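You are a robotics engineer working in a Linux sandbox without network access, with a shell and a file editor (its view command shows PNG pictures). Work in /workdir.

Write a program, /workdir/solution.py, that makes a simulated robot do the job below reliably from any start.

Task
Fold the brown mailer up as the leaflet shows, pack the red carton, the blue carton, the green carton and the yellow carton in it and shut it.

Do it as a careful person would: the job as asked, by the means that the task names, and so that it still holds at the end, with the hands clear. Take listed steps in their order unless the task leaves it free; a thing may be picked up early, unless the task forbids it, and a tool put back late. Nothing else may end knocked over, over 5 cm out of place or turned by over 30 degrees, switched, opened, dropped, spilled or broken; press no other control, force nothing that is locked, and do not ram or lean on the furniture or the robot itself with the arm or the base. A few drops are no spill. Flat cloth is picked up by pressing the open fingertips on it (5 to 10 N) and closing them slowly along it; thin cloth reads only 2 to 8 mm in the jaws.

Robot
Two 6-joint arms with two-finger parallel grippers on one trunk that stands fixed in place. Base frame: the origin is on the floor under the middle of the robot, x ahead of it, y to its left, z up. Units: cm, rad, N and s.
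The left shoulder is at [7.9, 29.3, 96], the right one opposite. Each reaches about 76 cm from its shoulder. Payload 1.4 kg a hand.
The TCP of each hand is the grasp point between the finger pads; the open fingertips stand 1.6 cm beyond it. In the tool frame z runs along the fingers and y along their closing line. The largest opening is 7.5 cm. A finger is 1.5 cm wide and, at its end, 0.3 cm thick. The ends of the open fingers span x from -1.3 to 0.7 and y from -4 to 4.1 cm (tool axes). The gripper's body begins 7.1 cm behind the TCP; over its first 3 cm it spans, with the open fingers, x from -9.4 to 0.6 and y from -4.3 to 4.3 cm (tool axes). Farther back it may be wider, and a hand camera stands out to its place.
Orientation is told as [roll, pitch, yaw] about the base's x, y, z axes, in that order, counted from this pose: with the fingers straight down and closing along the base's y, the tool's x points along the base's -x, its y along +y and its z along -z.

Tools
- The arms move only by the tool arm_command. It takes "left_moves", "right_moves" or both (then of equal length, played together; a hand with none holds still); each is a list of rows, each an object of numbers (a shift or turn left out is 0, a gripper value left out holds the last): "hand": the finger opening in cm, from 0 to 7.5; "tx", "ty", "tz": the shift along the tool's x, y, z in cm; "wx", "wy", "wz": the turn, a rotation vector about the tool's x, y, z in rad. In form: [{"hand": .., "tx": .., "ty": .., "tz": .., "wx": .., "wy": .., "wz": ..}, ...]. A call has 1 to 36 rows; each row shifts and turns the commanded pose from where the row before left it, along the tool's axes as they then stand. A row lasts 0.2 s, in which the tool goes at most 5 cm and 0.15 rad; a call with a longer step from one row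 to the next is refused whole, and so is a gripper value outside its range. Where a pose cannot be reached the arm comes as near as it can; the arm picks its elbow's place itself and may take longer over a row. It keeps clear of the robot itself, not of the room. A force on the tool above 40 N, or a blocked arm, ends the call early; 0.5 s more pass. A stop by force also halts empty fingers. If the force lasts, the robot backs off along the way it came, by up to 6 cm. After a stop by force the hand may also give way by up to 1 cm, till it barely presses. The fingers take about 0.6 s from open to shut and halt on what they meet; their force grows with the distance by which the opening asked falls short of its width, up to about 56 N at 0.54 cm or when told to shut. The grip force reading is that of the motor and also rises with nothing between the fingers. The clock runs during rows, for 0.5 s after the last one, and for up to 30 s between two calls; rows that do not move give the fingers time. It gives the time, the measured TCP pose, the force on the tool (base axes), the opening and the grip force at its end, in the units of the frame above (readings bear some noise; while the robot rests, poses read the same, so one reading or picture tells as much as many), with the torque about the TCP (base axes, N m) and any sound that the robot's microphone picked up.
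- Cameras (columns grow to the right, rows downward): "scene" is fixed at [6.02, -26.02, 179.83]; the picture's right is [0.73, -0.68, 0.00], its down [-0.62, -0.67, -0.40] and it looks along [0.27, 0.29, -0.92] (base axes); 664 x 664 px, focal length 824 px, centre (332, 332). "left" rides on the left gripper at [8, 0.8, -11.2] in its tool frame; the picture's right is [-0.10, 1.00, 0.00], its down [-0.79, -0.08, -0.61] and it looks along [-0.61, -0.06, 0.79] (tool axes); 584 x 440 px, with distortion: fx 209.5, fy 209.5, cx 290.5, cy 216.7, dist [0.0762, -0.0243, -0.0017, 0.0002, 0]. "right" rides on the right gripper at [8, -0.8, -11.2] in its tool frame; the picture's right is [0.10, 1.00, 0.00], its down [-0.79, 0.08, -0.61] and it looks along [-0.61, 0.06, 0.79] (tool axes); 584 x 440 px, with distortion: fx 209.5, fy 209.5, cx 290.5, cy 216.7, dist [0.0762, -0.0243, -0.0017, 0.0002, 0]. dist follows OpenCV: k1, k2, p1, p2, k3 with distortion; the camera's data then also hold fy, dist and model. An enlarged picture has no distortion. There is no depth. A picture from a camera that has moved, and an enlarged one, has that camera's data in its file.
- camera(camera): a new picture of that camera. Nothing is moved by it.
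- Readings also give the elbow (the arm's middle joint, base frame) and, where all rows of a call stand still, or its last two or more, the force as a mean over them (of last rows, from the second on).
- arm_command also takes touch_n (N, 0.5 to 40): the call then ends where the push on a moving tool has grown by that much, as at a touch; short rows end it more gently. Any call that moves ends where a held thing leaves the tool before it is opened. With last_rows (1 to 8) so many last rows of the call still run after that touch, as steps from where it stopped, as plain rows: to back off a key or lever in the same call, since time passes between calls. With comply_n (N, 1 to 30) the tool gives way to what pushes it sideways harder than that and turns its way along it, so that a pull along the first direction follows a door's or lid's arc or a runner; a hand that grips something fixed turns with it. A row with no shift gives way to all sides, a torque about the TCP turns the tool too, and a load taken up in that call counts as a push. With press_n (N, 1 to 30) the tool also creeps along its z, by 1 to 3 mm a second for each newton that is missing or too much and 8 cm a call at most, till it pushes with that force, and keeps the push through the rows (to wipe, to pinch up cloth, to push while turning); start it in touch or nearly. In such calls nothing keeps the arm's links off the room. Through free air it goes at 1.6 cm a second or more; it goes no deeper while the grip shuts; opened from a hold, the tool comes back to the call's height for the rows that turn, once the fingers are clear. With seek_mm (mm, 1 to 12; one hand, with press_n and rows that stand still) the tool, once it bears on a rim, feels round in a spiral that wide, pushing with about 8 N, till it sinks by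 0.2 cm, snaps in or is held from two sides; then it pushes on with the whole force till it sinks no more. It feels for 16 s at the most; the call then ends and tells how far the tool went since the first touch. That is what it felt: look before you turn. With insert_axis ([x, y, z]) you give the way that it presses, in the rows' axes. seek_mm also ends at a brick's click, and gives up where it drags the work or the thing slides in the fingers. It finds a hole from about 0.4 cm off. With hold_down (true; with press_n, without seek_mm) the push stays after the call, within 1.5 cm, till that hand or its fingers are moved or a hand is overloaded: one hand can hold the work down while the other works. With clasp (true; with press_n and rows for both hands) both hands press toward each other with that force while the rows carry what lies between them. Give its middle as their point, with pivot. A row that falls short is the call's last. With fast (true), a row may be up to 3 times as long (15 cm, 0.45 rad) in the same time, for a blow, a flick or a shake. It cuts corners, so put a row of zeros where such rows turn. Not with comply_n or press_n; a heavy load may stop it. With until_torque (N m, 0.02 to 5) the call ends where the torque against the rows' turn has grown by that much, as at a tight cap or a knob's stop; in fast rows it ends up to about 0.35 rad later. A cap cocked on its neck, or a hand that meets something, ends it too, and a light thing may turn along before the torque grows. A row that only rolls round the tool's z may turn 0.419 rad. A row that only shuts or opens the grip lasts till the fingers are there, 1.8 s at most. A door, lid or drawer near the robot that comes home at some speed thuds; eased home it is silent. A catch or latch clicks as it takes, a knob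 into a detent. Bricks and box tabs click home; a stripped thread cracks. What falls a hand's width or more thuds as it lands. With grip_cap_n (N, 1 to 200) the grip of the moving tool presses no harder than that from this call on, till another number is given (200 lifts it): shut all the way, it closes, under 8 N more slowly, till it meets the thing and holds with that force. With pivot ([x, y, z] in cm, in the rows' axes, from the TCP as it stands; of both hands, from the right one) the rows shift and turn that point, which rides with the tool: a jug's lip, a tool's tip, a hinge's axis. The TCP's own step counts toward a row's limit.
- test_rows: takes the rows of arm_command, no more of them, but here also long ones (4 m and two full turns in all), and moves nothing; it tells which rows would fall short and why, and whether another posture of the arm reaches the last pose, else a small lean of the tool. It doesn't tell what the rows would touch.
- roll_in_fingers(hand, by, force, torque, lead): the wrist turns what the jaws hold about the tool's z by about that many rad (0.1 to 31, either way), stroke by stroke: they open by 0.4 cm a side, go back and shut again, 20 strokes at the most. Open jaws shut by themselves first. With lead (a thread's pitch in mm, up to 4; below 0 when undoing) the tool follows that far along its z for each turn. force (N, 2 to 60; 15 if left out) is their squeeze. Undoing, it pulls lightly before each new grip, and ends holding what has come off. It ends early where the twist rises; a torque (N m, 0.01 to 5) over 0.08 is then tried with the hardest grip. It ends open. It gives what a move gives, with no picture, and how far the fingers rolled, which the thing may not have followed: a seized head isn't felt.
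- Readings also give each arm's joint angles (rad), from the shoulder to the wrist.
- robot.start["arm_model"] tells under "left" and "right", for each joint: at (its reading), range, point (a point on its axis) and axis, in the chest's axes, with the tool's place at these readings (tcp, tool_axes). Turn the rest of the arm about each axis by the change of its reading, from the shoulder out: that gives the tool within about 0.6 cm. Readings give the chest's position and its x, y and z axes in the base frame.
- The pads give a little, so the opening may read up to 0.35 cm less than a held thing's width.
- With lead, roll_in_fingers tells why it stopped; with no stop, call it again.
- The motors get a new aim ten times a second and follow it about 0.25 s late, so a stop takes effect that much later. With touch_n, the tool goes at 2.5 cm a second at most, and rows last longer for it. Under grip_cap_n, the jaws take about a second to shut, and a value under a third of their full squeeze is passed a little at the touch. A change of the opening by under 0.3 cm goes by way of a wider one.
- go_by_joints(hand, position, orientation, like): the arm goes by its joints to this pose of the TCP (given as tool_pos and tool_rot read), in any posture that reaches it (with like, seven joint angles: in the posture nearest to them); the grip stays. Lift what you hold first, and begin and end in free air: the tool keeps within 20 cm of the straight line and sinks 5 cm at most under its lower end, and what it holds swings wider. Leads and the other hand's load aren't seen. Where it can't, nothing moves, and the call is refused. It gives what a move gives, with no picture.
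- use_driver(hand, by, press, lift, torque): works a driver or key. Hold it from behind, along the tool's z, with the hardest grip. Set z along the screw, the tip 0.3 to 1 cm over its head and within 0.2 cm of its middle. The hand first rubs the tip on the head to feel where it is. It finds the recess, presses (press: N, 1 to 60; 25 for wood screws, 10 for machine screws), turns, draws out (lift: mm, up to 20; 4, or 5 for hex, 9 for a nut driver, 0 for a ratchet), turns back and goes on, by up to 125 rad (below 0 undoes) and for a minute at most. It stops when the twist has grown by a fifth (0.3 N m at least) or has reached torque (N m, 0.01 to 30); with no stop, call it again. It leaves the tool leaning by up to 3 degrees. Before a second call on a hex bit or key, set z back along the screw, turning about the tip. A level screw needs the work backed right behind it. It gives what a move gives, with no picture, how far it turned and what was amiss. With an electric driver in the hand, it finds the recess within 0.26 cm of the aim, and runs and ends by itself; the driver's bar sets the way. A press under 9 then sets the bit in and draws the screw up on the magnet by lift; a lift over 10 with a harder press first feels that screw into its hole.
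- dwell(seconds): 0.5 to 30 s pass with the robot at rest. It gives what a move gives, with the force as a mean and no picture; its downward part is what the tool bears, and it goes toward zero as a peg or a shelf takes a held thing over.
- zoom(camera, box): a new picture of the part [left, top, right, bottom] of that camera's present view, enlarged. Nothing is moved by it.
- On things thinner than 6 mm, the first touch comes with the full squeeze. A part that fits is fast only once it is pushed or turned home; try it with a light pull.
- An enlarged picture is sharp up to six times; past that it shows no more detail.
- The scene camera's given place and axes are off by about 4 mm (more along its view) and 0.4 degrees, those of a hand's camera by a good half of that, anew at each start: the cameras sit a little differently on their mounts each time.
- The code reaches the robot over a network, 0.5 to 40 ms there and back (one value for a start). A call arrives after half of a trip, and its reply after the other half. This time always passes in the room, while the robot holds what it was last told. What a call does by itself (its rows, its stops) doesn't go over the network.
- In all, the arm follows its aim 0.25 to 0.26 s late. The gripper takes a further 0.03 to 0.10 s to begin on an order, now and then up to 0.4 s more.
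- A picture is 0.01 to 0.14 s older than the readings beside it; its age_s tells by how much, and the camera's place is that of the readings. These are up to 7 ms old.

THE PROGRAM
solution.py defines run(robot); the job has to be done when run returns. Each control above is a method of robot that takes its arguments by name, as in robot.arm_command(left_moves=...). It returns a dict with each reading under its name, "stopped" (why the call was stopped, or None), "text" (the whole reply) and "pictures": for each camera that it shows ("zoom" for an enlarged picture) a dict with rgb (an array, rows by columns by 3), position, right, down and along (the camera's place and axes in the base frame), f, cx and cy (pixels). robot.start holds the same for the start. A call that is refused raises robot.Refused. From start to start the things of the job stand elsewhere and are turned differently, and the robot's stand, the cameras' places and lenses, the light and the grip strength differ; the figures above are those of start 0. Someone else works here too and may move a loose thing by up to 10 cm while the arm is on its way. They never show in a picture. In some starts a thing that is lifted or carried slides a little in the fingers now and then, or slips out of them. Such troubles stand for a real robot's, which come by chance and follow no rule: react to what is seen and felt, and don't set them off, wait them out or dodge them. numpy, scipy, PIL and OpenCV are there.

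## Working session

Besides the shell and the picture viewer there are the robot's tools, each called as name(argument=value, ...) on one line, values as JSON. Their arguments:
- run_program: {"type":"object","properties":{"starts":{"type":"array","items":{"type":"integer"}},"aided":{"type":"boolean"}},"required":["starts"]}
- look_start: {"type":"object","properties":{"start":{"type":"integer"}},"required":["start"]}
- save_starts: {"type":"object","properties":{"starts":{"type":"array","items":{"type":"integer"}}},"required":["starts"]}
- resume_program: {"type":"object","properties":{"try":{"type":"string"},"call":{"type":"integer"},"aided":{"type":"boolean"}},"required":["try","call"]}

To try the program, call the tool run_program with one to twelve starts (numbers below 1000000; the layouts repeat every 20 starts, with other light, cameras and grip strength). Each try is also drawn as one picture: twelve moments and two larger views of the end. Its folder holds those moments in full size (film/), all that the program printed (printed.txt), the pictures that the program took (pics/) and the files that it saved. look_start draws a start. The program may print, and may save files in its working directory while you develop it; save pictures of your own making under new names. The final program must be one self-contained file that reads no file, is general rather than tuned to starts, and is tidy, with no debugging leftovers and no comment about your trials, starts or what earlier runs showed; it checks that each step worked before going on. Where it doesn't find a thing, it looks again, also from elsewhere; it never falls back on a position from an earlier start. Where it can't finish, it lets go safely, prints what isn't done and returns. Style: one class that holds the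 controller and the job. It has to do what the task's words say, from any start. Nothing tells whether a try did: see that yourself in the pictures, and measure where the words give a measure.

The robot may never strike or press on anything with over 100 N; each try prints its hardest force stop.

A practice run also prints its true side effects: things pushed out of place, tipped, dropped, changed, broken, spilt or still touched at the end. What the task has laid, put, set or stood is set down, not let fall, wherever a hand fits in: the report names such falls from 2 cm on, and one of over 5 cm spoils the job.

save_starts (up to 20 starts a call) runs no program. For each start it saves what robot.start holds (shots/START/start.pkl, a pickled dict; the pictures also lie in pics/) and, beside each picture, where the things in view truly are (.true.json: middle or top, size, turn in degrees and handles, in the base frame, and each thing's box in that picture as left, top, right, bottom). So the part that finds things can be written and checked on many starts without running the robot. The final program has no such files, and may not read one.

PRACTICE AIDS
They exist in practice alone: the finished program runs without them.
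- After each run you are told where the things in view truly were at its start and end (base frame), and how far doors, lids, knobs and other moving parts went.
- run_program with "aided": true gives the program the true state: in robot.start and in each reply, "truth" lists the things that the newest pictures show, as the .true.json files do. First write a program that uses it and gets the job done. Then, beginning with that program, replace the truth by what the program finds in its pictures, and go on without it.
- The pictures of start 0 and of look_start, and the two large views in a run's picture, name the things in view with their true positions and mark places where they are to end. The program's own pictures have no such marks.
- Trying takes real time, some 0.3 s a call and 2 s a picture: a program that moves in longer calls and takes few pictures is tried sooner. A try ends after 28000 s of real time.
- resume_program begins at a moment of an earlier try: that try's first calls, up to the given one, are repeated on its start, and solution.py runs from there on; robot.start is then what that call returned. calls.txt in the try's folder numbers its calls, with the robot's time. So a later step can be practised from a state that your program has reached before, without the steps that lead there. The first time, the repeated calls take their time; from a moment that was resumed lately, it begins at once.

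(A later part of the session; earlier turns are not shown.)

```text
truly, parts that move: brown mailer right front ear turns from 90 (shut) to 0 (open) degrees: -0 at the start, -31.2 to 145.5 on the way, 89.4 at the end; brown mailer right outer wall turns from 90 (shut) to 0 (open) degrees: -0 at the start, -0 to 90.5 on the way, 89.6 at the end; brown mailer right wall top turns from 90 (shut) to 0 (open) degrees: -0 at the start, -0 to 99.2 on the way, 80.6 at the end; brown mailer right inner wall turns from 90 (shut) to 0 (open) degrees: -0 at the start, -0 to 110 on the way, 98.5 at the end; brown mailer front wall turns from 90 (shut) to 0 (open) degrees: 0 at the start, 0 to 149.4 on the way, 83.8 at the end; brown mailer right back ear turns from 90 (shut) to 0 (open) degrees: 0 at the start, -55.5 to 142.3 on the way, 89.5 at the end; brown mailer back wall turns from 90 (shut) to 0 (open) degrees: -0 at the start, -0.1 to 156.1 on the way, 91.4 at the end; brown mailer left front ear turns from 90 (shut) to 0 (open) degrees: -0 at the start, -31.2 to 143.8 on the way, 89.4 at the end

start 17: the program ran to its end; ended at 1034 s after 1186 calls; force stops 0; side effects: none; picture: runs/076_start17/film.png
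truly, at the start (base frame, cm): brown mailer middle [29.7, -1.6, 74.1], turned -83.0 degrees; red carton middle [42.4, 15.7, 75.0], turned -168.0 degrees; brown mailer inside top [30.1, -1.5, 74.3], turned -83.0 degrees; blue carton middle [40.7, -24.1, 75.0], turned 19.0 degrees; green carton middle [53.9, 13.6, 75.0], turned -17.0 degrees; yellow carton middle [47.2, -31.0, 75.0], turned 0.0 degrees; brown mailer right inner wall middle [32.0, -19.1, 74.1], turned to -0.0 degrees (shut 90.0, open 0.0); brown mailer right wall top middle [31.6, -16.1, 74.1], turned to -0.0 degrees (shut 90.0, open 0.0); brown mailer right outer wall middle [31.2, -13.1, 74.1], turned to -0.0 degrees (shut 90.0, open 0.0); brown mailer right back ear middle [38.8, -11.2, 74.1], turned to 0.0 degrees (shut 90.0, open 0.0); brown mailer right front ear middle [23.4, -13.2, 74.1], turned to -0.0 degrees (shut 90.0, open 0.0); brown mailer right lid wing middle [46.6, -9.2, 74.1], turned to 0.0 degrees (shut 90.0, open 0.0); brown mailer back wall middle [37.6, -0.6, 74.1], turned to -0.0 degrees (shut 90.0, open 0.0); brown mailer front wall middle [21.9, -2.6, 74.1], turned to 0.0 degrees (shut 90.0, open 0.0); brown mailer lid middle [45.2, 0.4, 74.1], turned to -0.0 degrees (shut 90.0, open 0.0); brown mailer tuck flap middle [52.6, 1.4, 74.1], turned to -0.0 degrees (shut 90.0, open 0.0)
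truly, at the end (base frame, cm): brown mailer middle [36.9, 0.4, 74.1], turned -90.0 degrees; red carton middle [46.8, 14.0, 75.0], turned -82.0 degrees; brown mailer inside top [37.3, 0.4, 74.3], turned -90.0 degrees; blue carton middle [39.2, -2.9, 75.3], turned 90.0 degrees; green carton middle [53.9, 13.6, 75.0], turned -17.0 degrees; yellow carton middle [47.2, -31.0, 75.0], turned 0.0 degrees; brown mailer right lid wing middle [42.8, -9.3, 84.7], turned to 0.3 degrees (shut 90.0, open 0.0); brown mailer left lid wing middle [42.7, 10.1, 84.7], turned to 0.5 degrees (shut 90.0, open 0.0); brown mailer right wall top middle [36.9, -8.1, 79.7], turned to 81.1 degrees (shut 90.0, open 0.0); brown mailer left wall top middle [36.9, 8.9, 79.7], turned to 80.1 degrees (shut 90.0, open 0.0); brown mailer right outer wall middle [36.9, -8.5, 76.9], turned to 89.5 degrees (shut 90.0, open 0.0); brown mailer right inner wall middle [36.9, -7.8, 77.1], turned to 98.1 degrees (shut 90.0, open 0.0); brown mailer left outer wall middle [36.9, 9.2, 76.9], turned to 89.5 degrees (shut 90.0, open 0.0); brown mailer right back ear middle [40.0, -8.1, 76.9], turned to 89.4 degrees (shut 90.0, open 0.0); brown mailer right front ear middle [33.9, -8.1, 76.8], turned to 89.4 degrees (shut 90.0, open 0.0); brown mailer left inner wall middle [36.9, 8.5, 77.1], turned to 99.0 degrees (shut 90.0, open 0.0)
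truly, parts that move: brown mailer right inner wall turns from 90 (shut) to 0 (open) degrees: -0 at the start, -0 to 111.2 on the way, 98.1 at the end; brown mailer right wall top turns from 90 (shut) to 0 (open) degrees: -0 at the start, -0.9 to 98.5 on the way, 81.1 at the end; brown mailer right outer wall turns from 90 (shut) to 0 (open) degrees: -0 at the start, -0.1 to 90.5 on the way, 89.5 at the end; brown mailer right back ear turns from 90 (shut) to 0 (open) degrees: 0 at the start, -42.4 to 138.6 on the way, 89.4 at the end; brown mailer right front ear turns from 90 (shut) to 0 (open) degrees: -0 at the start, -27.8 to 145.4 on the way, 89.4 at the end; brown mailer right lid wing turns from 90 (shut) to 0 (open) degrees: 0 at the start, 0 to 0.6 on the way, 0.3 at the end; brown mailer back wall turns from 90 (shut) to 0 (open) degrees: -0 at the start, -0 to 151.7 on the way, 86.7 at the end; brown mailer front wall turns from 90 (shut) to 0 (open) degrees: 0 at the start, 0 to 148.5 on the way, 87.8 at the end

start 18: the program ran to its end; ended at 1118 s after 781 calls; force stops 0; side effects: none; picture: runs/076_start18/film.png
truly, at the start (base frame, cm): brown mailer middle [33.4, -9.3, 74.1], turned -99.0 degrees; red carton middle [45.1, 9.4, 75.0], turned -80.0 degrees; brown mailer inside top [33.8, -9.4, 74.3], turned -99.0 degrees; blue carton middle [41.1, -29.3, 75.0], turned 29.0 degrees; green carton middle [53.5, 6.1, 75.0], turned 137.0 degrees; yellow carton middle [51.9, -29.0, 75.0], turned -134.0 degrees; brown mailer right inner wall middle [30.7, -26.8, 74.1], turned to -0.0 degrees (shut 90.0, open 0.0); brown mailer left inner wall middle [36.2, 8.1, 74.1], turned to -0.0 degrees (shut 90.0, open 0.0);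 brown mailer right wall top middle [31.1, -23.8, 74.1], turned to -0.0 degrees (shut 90.0, open 0.0); brown mailer left wall top middle [35.8, 5.2, 74.1], turned to -0.0 degrees (shut 90.0, open 0.0); brown mailer right outer wall middle [31.6, -20.8, 74.1], turned to -0.0 degrees (shut 90.0, open 0.0); brown mailer left front ear middle [27.5, 2.5, 74.1], turned to -0.0 degrees (shut 90.0, open 0.0)
truly, at the end (base frame, cm): brown mailer middle [30.0, -5.5, 74.1], turned -56.0 degrees; red carton middle [27.0, -3.4, 75.3], turned -58.0 degrees; brown mailer inside top [30.3, -5.3, 74.3], turned -56.0 degrees; blue carton middle [35.1, -7.1, 75.3], turned 124.0 degrees; green carton middle [30.6, -0.6, 75.3], turned 124.0 degrees; yellow carton middle [31.2, -9.5, 75.3], turned -53.0 degrees; brown mailer right lid wing middle [34.1, -12.0, 81.0], turned to 92.0 degrees (shut 90.0, open 0.0); brown mailer right wall top middle [34.7, -12.6, 79.7], turned to 80.8 degrees (shut 90.0, open 0.0); brown mailer right front ear middle [32.2, -14.3, 76.9], turned to 89.4 degrees (shut 90.0, open 0.0); brown mailer left back ear middle [27.5, 3.1, 76.7], turned to 89.5 degrees (shut 90.0, open 0.0); brown mailer left wall top middle [25.2, 1.5, 79.7], turned to 81.4 degrees (shut 90.0, open 0.0); brown mailer left lid wing middle [25.5, 0.6, 81.0], turned to 94.3 degrees (shut 90.0, open 0.0); brown mailer right outer wall middle [34.9, -12.9, 76.9], turned to 89.6 degrees (shut 90.0, open 0.0); brown mailer right inner wall middle [34.5, -12.3, 77.1], turned to 98.3 degrees (shut 90.0, open 0.0); brown mailer left outer wall middle [25.0, 1.8, 76.9], turned to 89.5 degrees (shut 90.0, open 0.0); brown mailer left inner wall middle [25.4, 1.2, 77.1], turned to 97.8 degrees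 (shut 90.0, open 0.0)
truly, parts that move: brown mailer right inner wall turns from 90 (shut) to 0 (open) degrees: -0 at the start, -0 to 107 on the way, 98.3 at the end; brown mailer left inner wall turns from 90 (shut) to 0 (open) degrees: -0 at the start, -0 to 109.8 on the way, 97.8 at the end; brown mailer right wall top turns from 90 (shut) to 0 (open) degrees: -0 at the start, -0 to 99.2 on the way, 80.8 at the end; brown mailer left wall top turns from 90 (shut) to 0 (open) degrees: -0 at the start, -1 to 99.3 on the way, 81.4 at the end; brown mailer right outer wall turns from 90 (shut) to 0 (open) degrees: -0 at the start, -0.1 to 90.5 on the way, 89.6 at the end; brown mailer left front ear turns from 90 (shut) to 0 (open) degrees: -0 at the start, -32 to 145.8 on the way, 89.4 at the end; brown mailer right front ear turns from 90 (shut) to 0 (open) degrees: -0 at the start, -32 to 147.9 on the way, 89.4 at the end; brown mailer right back ear turns from 90 (shut) to 0 (open) degrees: 0 at the start, -16.4 to 142.2 on the way, 89.5 at the end

start 19: the program ran to its end; ended at 1162 s after 784 calls; force stops 0; side effects: none; picture: runs/076_start19/film.png
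truly, at the start (base frame, cm): brown mailer middle [29.7, -9.1, 74.1], turned -85.0 degrees; red carton middle [41.4, 10.7, 75.0], turned 49.0 degrees; brown mailer inside top [30.1, -9.0, 74.3], turned -85.0 degrees; blue carton middle [55.4, -19.9, 75.0], turned 113.0 degrees; green carton middle [52.7, 12.2, 75.0], turned -22.0 degrees; yellow carton middle [45.1, -26.6, 75.0], turned -92.0 degrees; brown mailer right wall top middle [31.1, -23.7, 74.1], turned to -0.0 degrees (shut 90.0, open 0.0); brown mailer right outer wall middle [30.8, -20.6, 74.1], turned to -0.0 degrees (shut 90.0, open 0.0); brown mailer right inner wall middle [31.4, -26.7, 74.1], turned to -0.0 degrees (shut 90.0, open 0.0); brown mailer right back ear middle [38.5, -19.0, 74.1], turned to 0.0 degrees (shut 90.0, open 0.0); brown mailer right front ear middle [23.0, -20.5, 74.1], turned to -0.0 degrees (shut 90.0, open 0.0); brown mailer right lid wing middle [46.3, -17.2, 74.1], turned to 0.0 degrees (shut 90.0, open 0.0); brown mailer back wall middle [37.6, -8.3, 74.1], turned to -0.0 degrees (shut 90.0, open 0.0); brown mailer front wall middle [21.9, -9.8, 74.1], turned to 0.0 degrees (shut 90.0, open 0.0); brown mailer lid middle [45.3, -7.6, 74.1], turned to -0.0 degrees (shut 90.0, open 0.0); brown mailer left back ear middle [36.5, 2.3, 74.1], turned to 0.0 degrees (shut 90.0, open 0.0)
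truly, at the end (base frame, cm): brown mailer middle [28.4, -4.9, 74.1], turned -54.0 degrees; red carton middle [25.1, -3.0, 75.3], turned -56.0 degrees; brown mailer inside top [28.8, -4.6, 74.3], turned -54.0 degrees; blue carton middle [30.0, -9.1, 75.3], turned 129.0 degrees; green carton middle [28.7, -0.6, 75.3], turned -55.0 degrees; yellow carton middle [33.5, -6.2, 75.3], turned -54.0 degrees; brown mailer right lid wing middle [32.8, -11.2, 81.0], turned to 91.0 degrees (shut 90.0, open 0.0); brown mailer right wall top middle [33.5, -11.7, 79.7], turned to 81.7 degrees (shut 90.0, open 0.0); brown mailer right front ear middle [31.1, -13.5, 76.8], turned to 89.4 degrees (shut 90.0, open 0.0); brown mailer right outer wall middle [33.6, -12.0, 76.9], turned to 89.5 degrees (shut 90.0, open 0.0); brown mailer right inner wall middle [33.2, -11.4, 77.1], turned to 97.5 degrees (shut 90.0, open 0.0); brown mailer left back ear middle [25.7, 3.7, 76.7], turned to 89.5 degrees (shut 90.0, open 0.0); brown mailer tuck flap middle [24.1, -8.0, 85.0], turned to 48.1 degrees (shut 90.0, open 0.0); brown mailer left wall top middle [23.4, 2.0, 79.7], turned to 81.6 degrees (shut 90.0, open 0.0); brown mailer left lid wing middle [23.8, 1.1, 81.0], turned to 94.5 degrees (shut 90.0, open 0.0); brown mailer right back ear middle [35.7, -10.1, 76.7], turned to 89.5 degrees (shut 90.0, open 0.0)
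truly, parts that move: brown mailer right wall top turns from 90 (shut) to 0 (open) degrees: -0 at the start, -0 to 98.3 on the way, 81.7 at the end; brown mailer right outer wall turns from 90 (shut) to 0 (open) degrees: -0 at the start, -0.1 to 90.5 on the way, 89.5 at the end; brown mailer right inner wall turns from 90 (shut) to 0 (open) degrees: -0 at the start, -0 to 111.5 on the way, 97.5 at the end; brown mailer right back ear turns from 90 (shut) to 0 (open) degrees: 0 at the start, -7.2 to 139.5 on the way, 89.5 at the end; brown mailer right front ear turns from 90 (shut) to 0 (open) degrees: -0 at the start, -30.9 to 145.6 on the way, 89.4 at the end; brown mailer right lid wing turns from 90 (shut) to 0 (open) degrees: 0 at the start, -4.6 to 161.4 on the way, 91 at the end; brown mailer back wall turns from 90 (shut) to 0 (open) degrees: -0 at the start, -0 to 150.4 on the way, 91.4 at the end; brown mailer front wall turns from 90 (shut) to 0 (open) degrees: 0 at the start, 0 to 149.4 on the way, 90 at the end
```

```bash
cd /workdir; python3 dev/sum.py 076 | cut -c1-900
```

```text
## 0 |1@76 |2@106 Lbe16 B13 Lbe29 B31 Lbe30 B89 |3@176 F49 F89 |4@226 Lbe80 Lfe83 Rbe83 Rfe84 |5@313 Ro47 Ro90 Lo47 Lo90 |6@409 {moving yellow carton: yellow carton is not where it was} |7@532 T68(+4) Lw92 Rw100(+5?) |8@607 Lid34 T65 Lid96(+5) T87 Lid93 T99(+11?) |9@665 {The mailer is folded, packed and shut.} END box 38.0,-0.1,3.0/0 Lid=91 T=88 Lw=93 Rw=95
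## 2 |1@76 |2@78 Rbe9 Rbe24 B29 Rbe32 B91 |3@139 F48 F87 |4@188 Lbe80 Lfe84 Rbe78 Rfe84 |5@275 Ro47 Ro90 Lo48 Lo90 |6@373 |7@469 T69(+5) Lw4 Lw93 Rw94 |8@556 Lid35 T64 Lid93 T87 Lid96(+4?) T80(-8?) |9@617 {The mailer is folded, packed and shut.} END box 38.3,-0.4,3.0/0 Lid=92 T=88 Lw=92 Rw=93
## 7 |1@80 |2@95 Lbe13 B29 Lbe31 B90 |3@145 F49 F90 |4@195 Lbe80 Lfe81 Rbe79 Rfe80 |5@282 Ro47 Ro90 Lo48 Lo90 |6@365 |7@472 T68(+4) Lw94 Rw96 |8@550 <W 561 6> {lowering lid: box slides instead} Lid4 T66 Lid35 T65 Lid53 T52 Lid55(+4) T41(-10?) Lid55(+4) T44(-7?) Lid54 T46(-5?) Lid55 T48 Lid54 T94(+43?) END box 26.8,-0.4,-35.0/0 Lid=52 T=51 Lw=95 Rw=92
## 10 |1@74 {moving blue carton: out of reach, row 12 (row 12: arm would meet other arm; short by 2.6 cm and 0.035 rad)} {moving blue carton: out of reach, row 12 (row 12: arm would meet other arm; short by 2.5 cm and 0.035 rad)} {moving blue carton: out of reach, row 12 (row 12: arm would meet other arm; short by 2.3 cm and 0.035 rad)} {moving blue carton: out of reach, row 12 (row 12: arm would meet other arm; short by 2.1 cm and 0.035 rad)} {moving blue carton: out of reach, row 12 (row 12: arm would meet other arm; short by 2.0 cm and 0.035 rad)} |2@136 Rbe15 B29 Rbe34 B89 |3@186 F50 F93 |4@237 Lbe80 Lfe80 Rbe80 Rfe80 |5@324 Ro47 Ro90 Lo48 {locking left wall: out of reach, row 1 (row 1: arm would meet robot's body; short by 2.4 cm and 0.087 rad)} Lo89 {locking left wall: out of reach, row 1 (row 1: arm would meet robot's body; short by 2.3 cm and 0.087 rad)} Lo89 {"} Lo89 {"} Lo89 <G
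## 11 <CAL left 15 0.17,0.10,0.13,0.14,0.31,0.12> |1@81 |2@82 Lbe17 B29 Lbe33 B91 |3@134 F46 F96 |4@186 Lbe80 Lfe84 Rbe84 Rfe84 |5@273 Ro47 Ro90 Lo48 Lo90 |6@356 {moving blue carton: blue carton is not where it was} {"} {"} {"} {"} {"} {"} {"} {"} {"} {"} {"} {"} {"} {"} {"} {"} {"} {"} {"} {"} {"} {"} {"} END box 39.7,3.2,-1.0/0
## 12 |1@74 {moving blue carton: blue carton is not where it was} |2@106 Rbe9 Rbe27 <W 144 9> B9(+9?) Rbe37 B31 Rbe33 B89 |3@193 F49 F89 |4@243 Lbe79 Lfe80 Rbe82 Rfe80 |5@330 Ro47 Ro90 Lo47 Lo90 |6@418 {moving red carton: red carton is not where it was} |7@555 T70(+4) Lw93 Rw94 |8@633 Lid35 T66 Lid96(+5) T88 Lid96(+4?) T84(-4?) |9@701 {The mailer is folded, packed and shut.} END box 38.9,1.7,3.0/0 Lid=92 T=88 Lw=94 Rw=91
## 14 |1@74 |2@76 Lbe9 Lbe25 B28 Lbe31 B24 B89 |3@153 F49 F89 |4@203 Lbe79 Lfe84 Rbe79 Rfe83 |5@290 Ro48 Ro90 Lo46 Lo90 |6@374 |7@484 T67(+4) Lw94 Rw92 |8@558 Lid36 T64 Lid54 T46(-5?) Lid54 T44(-6?) <W 677 6> Lid54 T44(-6?) Lid52 T51 <W 750 6> Lid52 T52 Lid54 T54(+4?) END box 27.8,2.2,-33.0/0 Lid=52 T=50 Lw=92 Rw=92
## 15 |1@76 |2@78 Rbe10 B11 Rbe31 B31 Rbe32 B91 |3@150 F49 F89 |4@200 Lbe80 Lfe80 Rbe83 Rfe84 |5@287 Ro47 Ro90 Lo48 Lo90 |6@371 |7@464 T67(+4) Lw93 Rw95 |8@542 <W 553 6> {lowering lid: box slides instead} Lid3 T65 Lid35 T65 Lid53 T51 Lid54 T46(-5?) Lid55 T45(-6?) Lid55 T46(-6?) Lid54 T46(-5?) Lid55 T46(-4?) END box 28.2,-0.1,-21.0/0 Lid=52 T=50 Lw=94 Rw=93
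## 16 |1@79 |2@80 Lbe11 B16 Lbe32 {lifting back wall: (right hand): force on tool passed its limit at 40 N } B16 Lbe32 B32 Lbe33 B91 |3@166 F49 F89 |4@216 Lbe81 Lfe81 Rbe80 Rfe81 |5@303 Ro47 Ro90 Lo48 Lo90 |6@398 |7@509 T70(+5) Lw96 Rw96 |8@586 Lid34 T66 Lid93 T97(+7) Lid96(+5?) T93(+5?) |9@648 {The mailer is folded, packed and shut.} END box 38.6,-0.4,-4.0/0 Lid=91 T=88 Lw=94 Rw=94
## 17 |1@82 {moving red carton: out of reach, row 1 (row 1: arm would meet other arm; short by 2.7 cm and 0.017 rad)} {moving red carton: out of reach, row 1 (row 1: arm would meet other arm; short by 2.8 cm and 0.0 rad)} {freeing right hand: out of reach, row 1 (row 1: arm would meet other arm; short by 0.5 cm and 0.017 rad)} {moving red carton: out of reach, row 1 (row 1: arm would meet other arm; short by 2.6 cm and 0.0 rad)} {freeing right hand: out of reach, row 1 (row 1: arm would meet other arm; short by 0.4 cm and 0.017 rad)} {moving red carton: red carton is not where it was} {moving red carton: out of reach, row 1 (row 1: arm would meet other arm; short by 2.7 cm and 0.0 rad)} {freeing right hand: out of reach, row 1 (row 1: arm would meet other arm; short by 0.6 cm and 0.017 rad)} |2@240 Lbe17 B8 Lbe31 <GUARD 282 pose> B25 Lbe32 B90 |3@309 F48 F89 |4@359 Lbe80 Lfe79 Rbe77 Rfe8
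## 18 |1@76 |2@78 Rbe16 B23 Rbe33 B90 |3@128 F47 F89 |4@178 Lbe83 Lfe80 Rbe80 Rfe84 |5@265 Ro47 Ro90 Lo48 Lo90 |6@348 {moving yellow carton: (right hand): held thing left tool} |7@478 T70(+5) Lw93 Rw96(+4?) |8@556 Lid35 T66 Lid53 T51 Lid54 T44(-10?) Lid55(+4) T44(-10?) Lid55 T48(-6?) Lid55 T44(-9?) Lid54 T52 END box 30.0,-5.5,34.0/0 Lid=52 T=52 Lw=94 Rw=92
## 19 |1@74 |2@90 Rbe16 B22 Rbe30 <W 134 6> B31 Rbe31 B89 |3@165 F49 F89 |4@215 Lbe85 Lfe80 Rbe77 Rfe81 |5@302 Ro47 Ro90 Lo47 Lo90 |6@398 |7@495 T64(+4) Lw97 Rw91 |8@569 Lid34 T64(+4?) Lid52 T48 Lid53 T50 Lid55 T43(-5?) Lid54 T46(-4?) Lid56(+4) T44(-4?) {tucking lid in: out of reach, row 1 (row 1: arm would meet robot's body; short by 4.9 cm and 0.017 rad)} Lid54 T48 END box 28.4,-4.9,36.0/0 Lid=52 T=48 Lw=94 Rw=91
```

```bash
cd /workdir && wc -l src/*.py && cat src/f_lid.py
```

```text
   192 src/a_head.py
   119 src/a_model.py
   273 src/a_see.py
   250 src/b_ctrl.py
    11 src/build.py
   198 src/c_see.py
   323 src/d_fold.py
   190 src/e_pack.py
   123 src/f_lid.py
   144 src/g_job.py
   149 src/z_dev.py
  1972 total
    # ------------------------------------------------------------------ the lid

    def lid_frame(self, angle):
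        """The lid's hinge, the way along the lid from it, and the lid's inward normal."""
        slope = self.fold['back'] + angle
        return arc(BACK_HINGE, U, Z, WALL, self.fold['back']), arc(0, U, Z, 1, slope), arc(0, Z, -U, 1, slope)

    def curl(self, s, hinge, out, inside, R, radius, force, start, angle):
        """Folds a flap of the lid: one fingertip goes round with it, the other stays behind the lid."""
        def touch(a, push=0.0):
            give = np.interp(a, [0, 20, 100, 150], [0, 0.7, 0.7, 0]) * inside
            tip = arc(give, out, inside, radius, a) - arc(0, inside, -out, CARD / 2 + 0.35 * max(cos(a), 0), a)
            grip = max(tip @ inside + np.interp(a, [90, 130], [0.7, 0.2]), 0)
            along = cos(a) * np.interp(a, [110, 140], [1, 0.3]) * inside - sin(a) * out
            return Way(hinge + tip - grip / 2 * inside, R, grip, push * along)
        self.go(s, Way(hinge + radius * out - 2.5 * inside, R, 0), step=2.5)
        extra = 0
        for a in (0, 16, 32, 48, 64):
            self.go(s, touch(a, (force + extra) * (a >= start)), step=0.8)
            while extra < 3 and a >= start and (touch(a).p - self.tip(s)) @ inside > 0.5:
                extra += 0.75
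                self.go(s, touch(a, force + extra))
        self.go(s, *[touch(a, force) for a in np.linspace(80, angle, 4)], step=0.8, wait=4)
        self.go(s, *[touch(a) for a in np.linspace(angle, 45, 5)[1:]], step=1.5)
        self.arm[s].way_out.insert(0, Way(touch(45).p + 4 * out, R))

    def fold_tuck(self, s, angle):
        self.hold_lid(-s, 8)
        hinge, along, inside = self.lid_frame(self.fold['lid'])
        hinge = hinge + LID * along + 2 * V
        R = stance(-90, 90 - self.fold['back'] - self.fold['lid'], 25)
        self.approach(s, Way(vec(5, 18, 21), R, 0), Way(hinge + 7 * along - 2.5 * inside + 4 * V, R))
        self.curl(s, hinge, along, inside, R, 3.6, 4.2, self.fold['tuck'], angle)
        self.fold['tuck'] = 60

    def fold_wing(self, s, angle):
        self.hold_front(-s)
        self.fold['back'] = 89
        hinge, along, inside = self.lid_frame(self.fold['lid'])
        hinge = hinge + 4 * along + WING_V * V
        R = stance(-90, 90 - self.fold['back'] - self.fold['lid'], 72)
        self.approach(s, Way(hinge + 9 * V - 2.5 * inside + Z, R, 0))
        self.curl(s, hinge, V, inside, R, 3.1, 2.5, self.fold['wing', s], angle)
        self.fold['wing', s] = 93

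    def on_lid(self, angle, radius=6.5):
        """The place of a fingertip on the outside of the lid."""
        hinge, along, inside = self.lid_frame(angle)
        return hinge + radius * along - 0.25 * inside - 1.5 * V

    def astride(self, lid, tuck, radii, force):
        """The waypoint with one fingertip on the lid and one on the tuck, at some distances from their hinges."""
        hinge, along, inside = self.lid_frame(lid)
        on_tuck = arc(hinge + LID * along - 1.5 * V, along, inside, radii[1], tuck) - arc(0, inside, -along, 0.25, tuck)
        return pads(on_tuck, self.on_lid(lid, radii[0]), stance(inward=25)[:, 2], force)

    def lower_lid(self, s):
        """Creases the lid's hinge by bearing down on its far edge, so that the box does not slide."""
        def on_edge(lid):
            return self.astride(lid, np.interp(lid, [10, 50], [96, 76]), (9.2, 1.4), -1.6 / sin(max(lid, 15)) * Z)
        if np.linalg.norm((self.box - self.work)[:2]) > 2:
            self.hold_front(-s)
        self.free_hands()
        place, rest = self.box, self.fold['lid']
        p, R, _, _ = on_edge(rest)
        self.approach(s, Way(vec(p[0], 16, p[2] + 6), R, 4.2), Way(p + vec(-0.3, 0, 4)))
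        self.go(s, Way(p - 0.3 * U, force=-2 * Z), on_edge(rest), step=0.5)
        self.fold.update({'back': 90, 'lid': 22, 'tuck': 95})
        self.arm[s].way_out = [Way(vec(0, -1.5, 19), grip=5), Way(vec(0, 16, 19))]
        self.go(s, on_edge(rest / 2 + 11), on_edge(22), step=0.6)
        self.look()
        if np.linalg.norm((self.box - place)[:2]) > 1.8:
            raise InterruptedError('the box slides instead')
        self.fold.update({'back': 90, 'lid': 34, 'tuck': 62})
        self.go(s, *map(on_edge, (31, 40, 49, 58)), step=0.6, wait=3)
        self.go(s, on_edge(48)._replace(force=0 * Z), step=1)

    def tuck_in(self, s):
        """Brings the lid down between two fingertips, one of which bends the tuck in behind the front wall.

        The other hand backs the box meanwhile.
        """
        def on_both(lid, tuck):
            _, along, inside = self.lid_frame(lid)
            push, spring = np.clip((tuck - 58) / 12, 0, 4.2), min(0.45 * (lid - rest), 15.5)
            force = arc(0, inside, -along, push, tuck) + (spring - push * (3.1 + LID * cos(tuck))) / 6.5 * inside
            return self.astride(lid, tuck, (6.5, 2.8), force)

        def on_lid_alone(lid, u, z, force):
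            return pads(vec(u, -1.5, z), self.on_lid(lid), stance(inward=25)[:, 2], -force * Z)
        self.free_hands()
        behind, backing = 8.5 + 15 * cos(min(self.fold['back'], 90)), vec(HALF_U + 0.85, 0, 2.2)
        self.approach(-s, Way(vec(behind, 17, 10), stance(inward=58), 0), Way(vec(behind, 0, 2.2)))
        self.go(-s, Way(backing), step=0.8)
        rest, trim = min(self.fold['back'] + self.fold['lid'] - 90, 52), np.zeros(3)
        self.fold['back'] = 90
        start = on_both(rest, self.fold['tuck'])
        start = swung(start, start.p - start.grip / 2 * start.R[:, 1], turn(y=-20))
        self.approach(s, Way(vec(start.p[0], 16, start.p[2] + 6), start.R, start.grip), Way(start.p + 5 * Z))
        self.go(s, Way(start.p), step=1.2)
        for lid, tuck in ((13, 78), (25, 92), (37, 102), (47, 109), (54, 114), (61, 115), (67, 113)):
            way = on_both(max(lid, rest), tuck)
            self.arm[s].holds, self.arm[s].way_out = 'tuck', [Way(way.p + 9 * Z, grip=7.5), Way(way.p + vec(0, 18, 10))]
            for _ in range(3):
                self.move({s: [way._replace(force=way.force + trim)],
                           -s: [Way(backing, force=-max(way.force[0] + trim[0] - 1.5, 0) * U)]}, step=0.6)
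                miss = (way.p - self.tip(s)) * (U + Z) + max(self.tip(-s)[0] - backing[0], 0) * U
                trim = np.clip(trim + 1.8 * miss, -2.5, 2.5)
                if np.linalg.norm(miss) < 0.2:
                    break
        self.move({s: [on_lid_alone(73, -5.6, 6.8, 2.5)], -s: [Way(backing, force=0 * Z)]}, step=0.3)
        self.go(s, on_lid_alone(79, -6.8, 7.5, 3), on_lid_alone(88, -7, 7.5, 4), step=0.6, wait=3)
        self.fold.update({'lid': 88, 'tuck': 90})

    def press_lid(self, s):
        """Presses the tucked-in lid home."""
        self.free_hands()
        R = stance(inward=10)
        self.approach(s, Way(vec(-2, 16, 16), R, 0), Way(vec(-2, -1.5, 14)))
        self.go(s, Way(self.on_lid(62, 8)), step=1.5)
        self.go(s, Way(self.on_lid(90, 8), force=-3 * Z), Way(force=-8 * Z), step=0.6, wait=5)
        self.fold.update({'lid': 90, 'tuck': 90})
```

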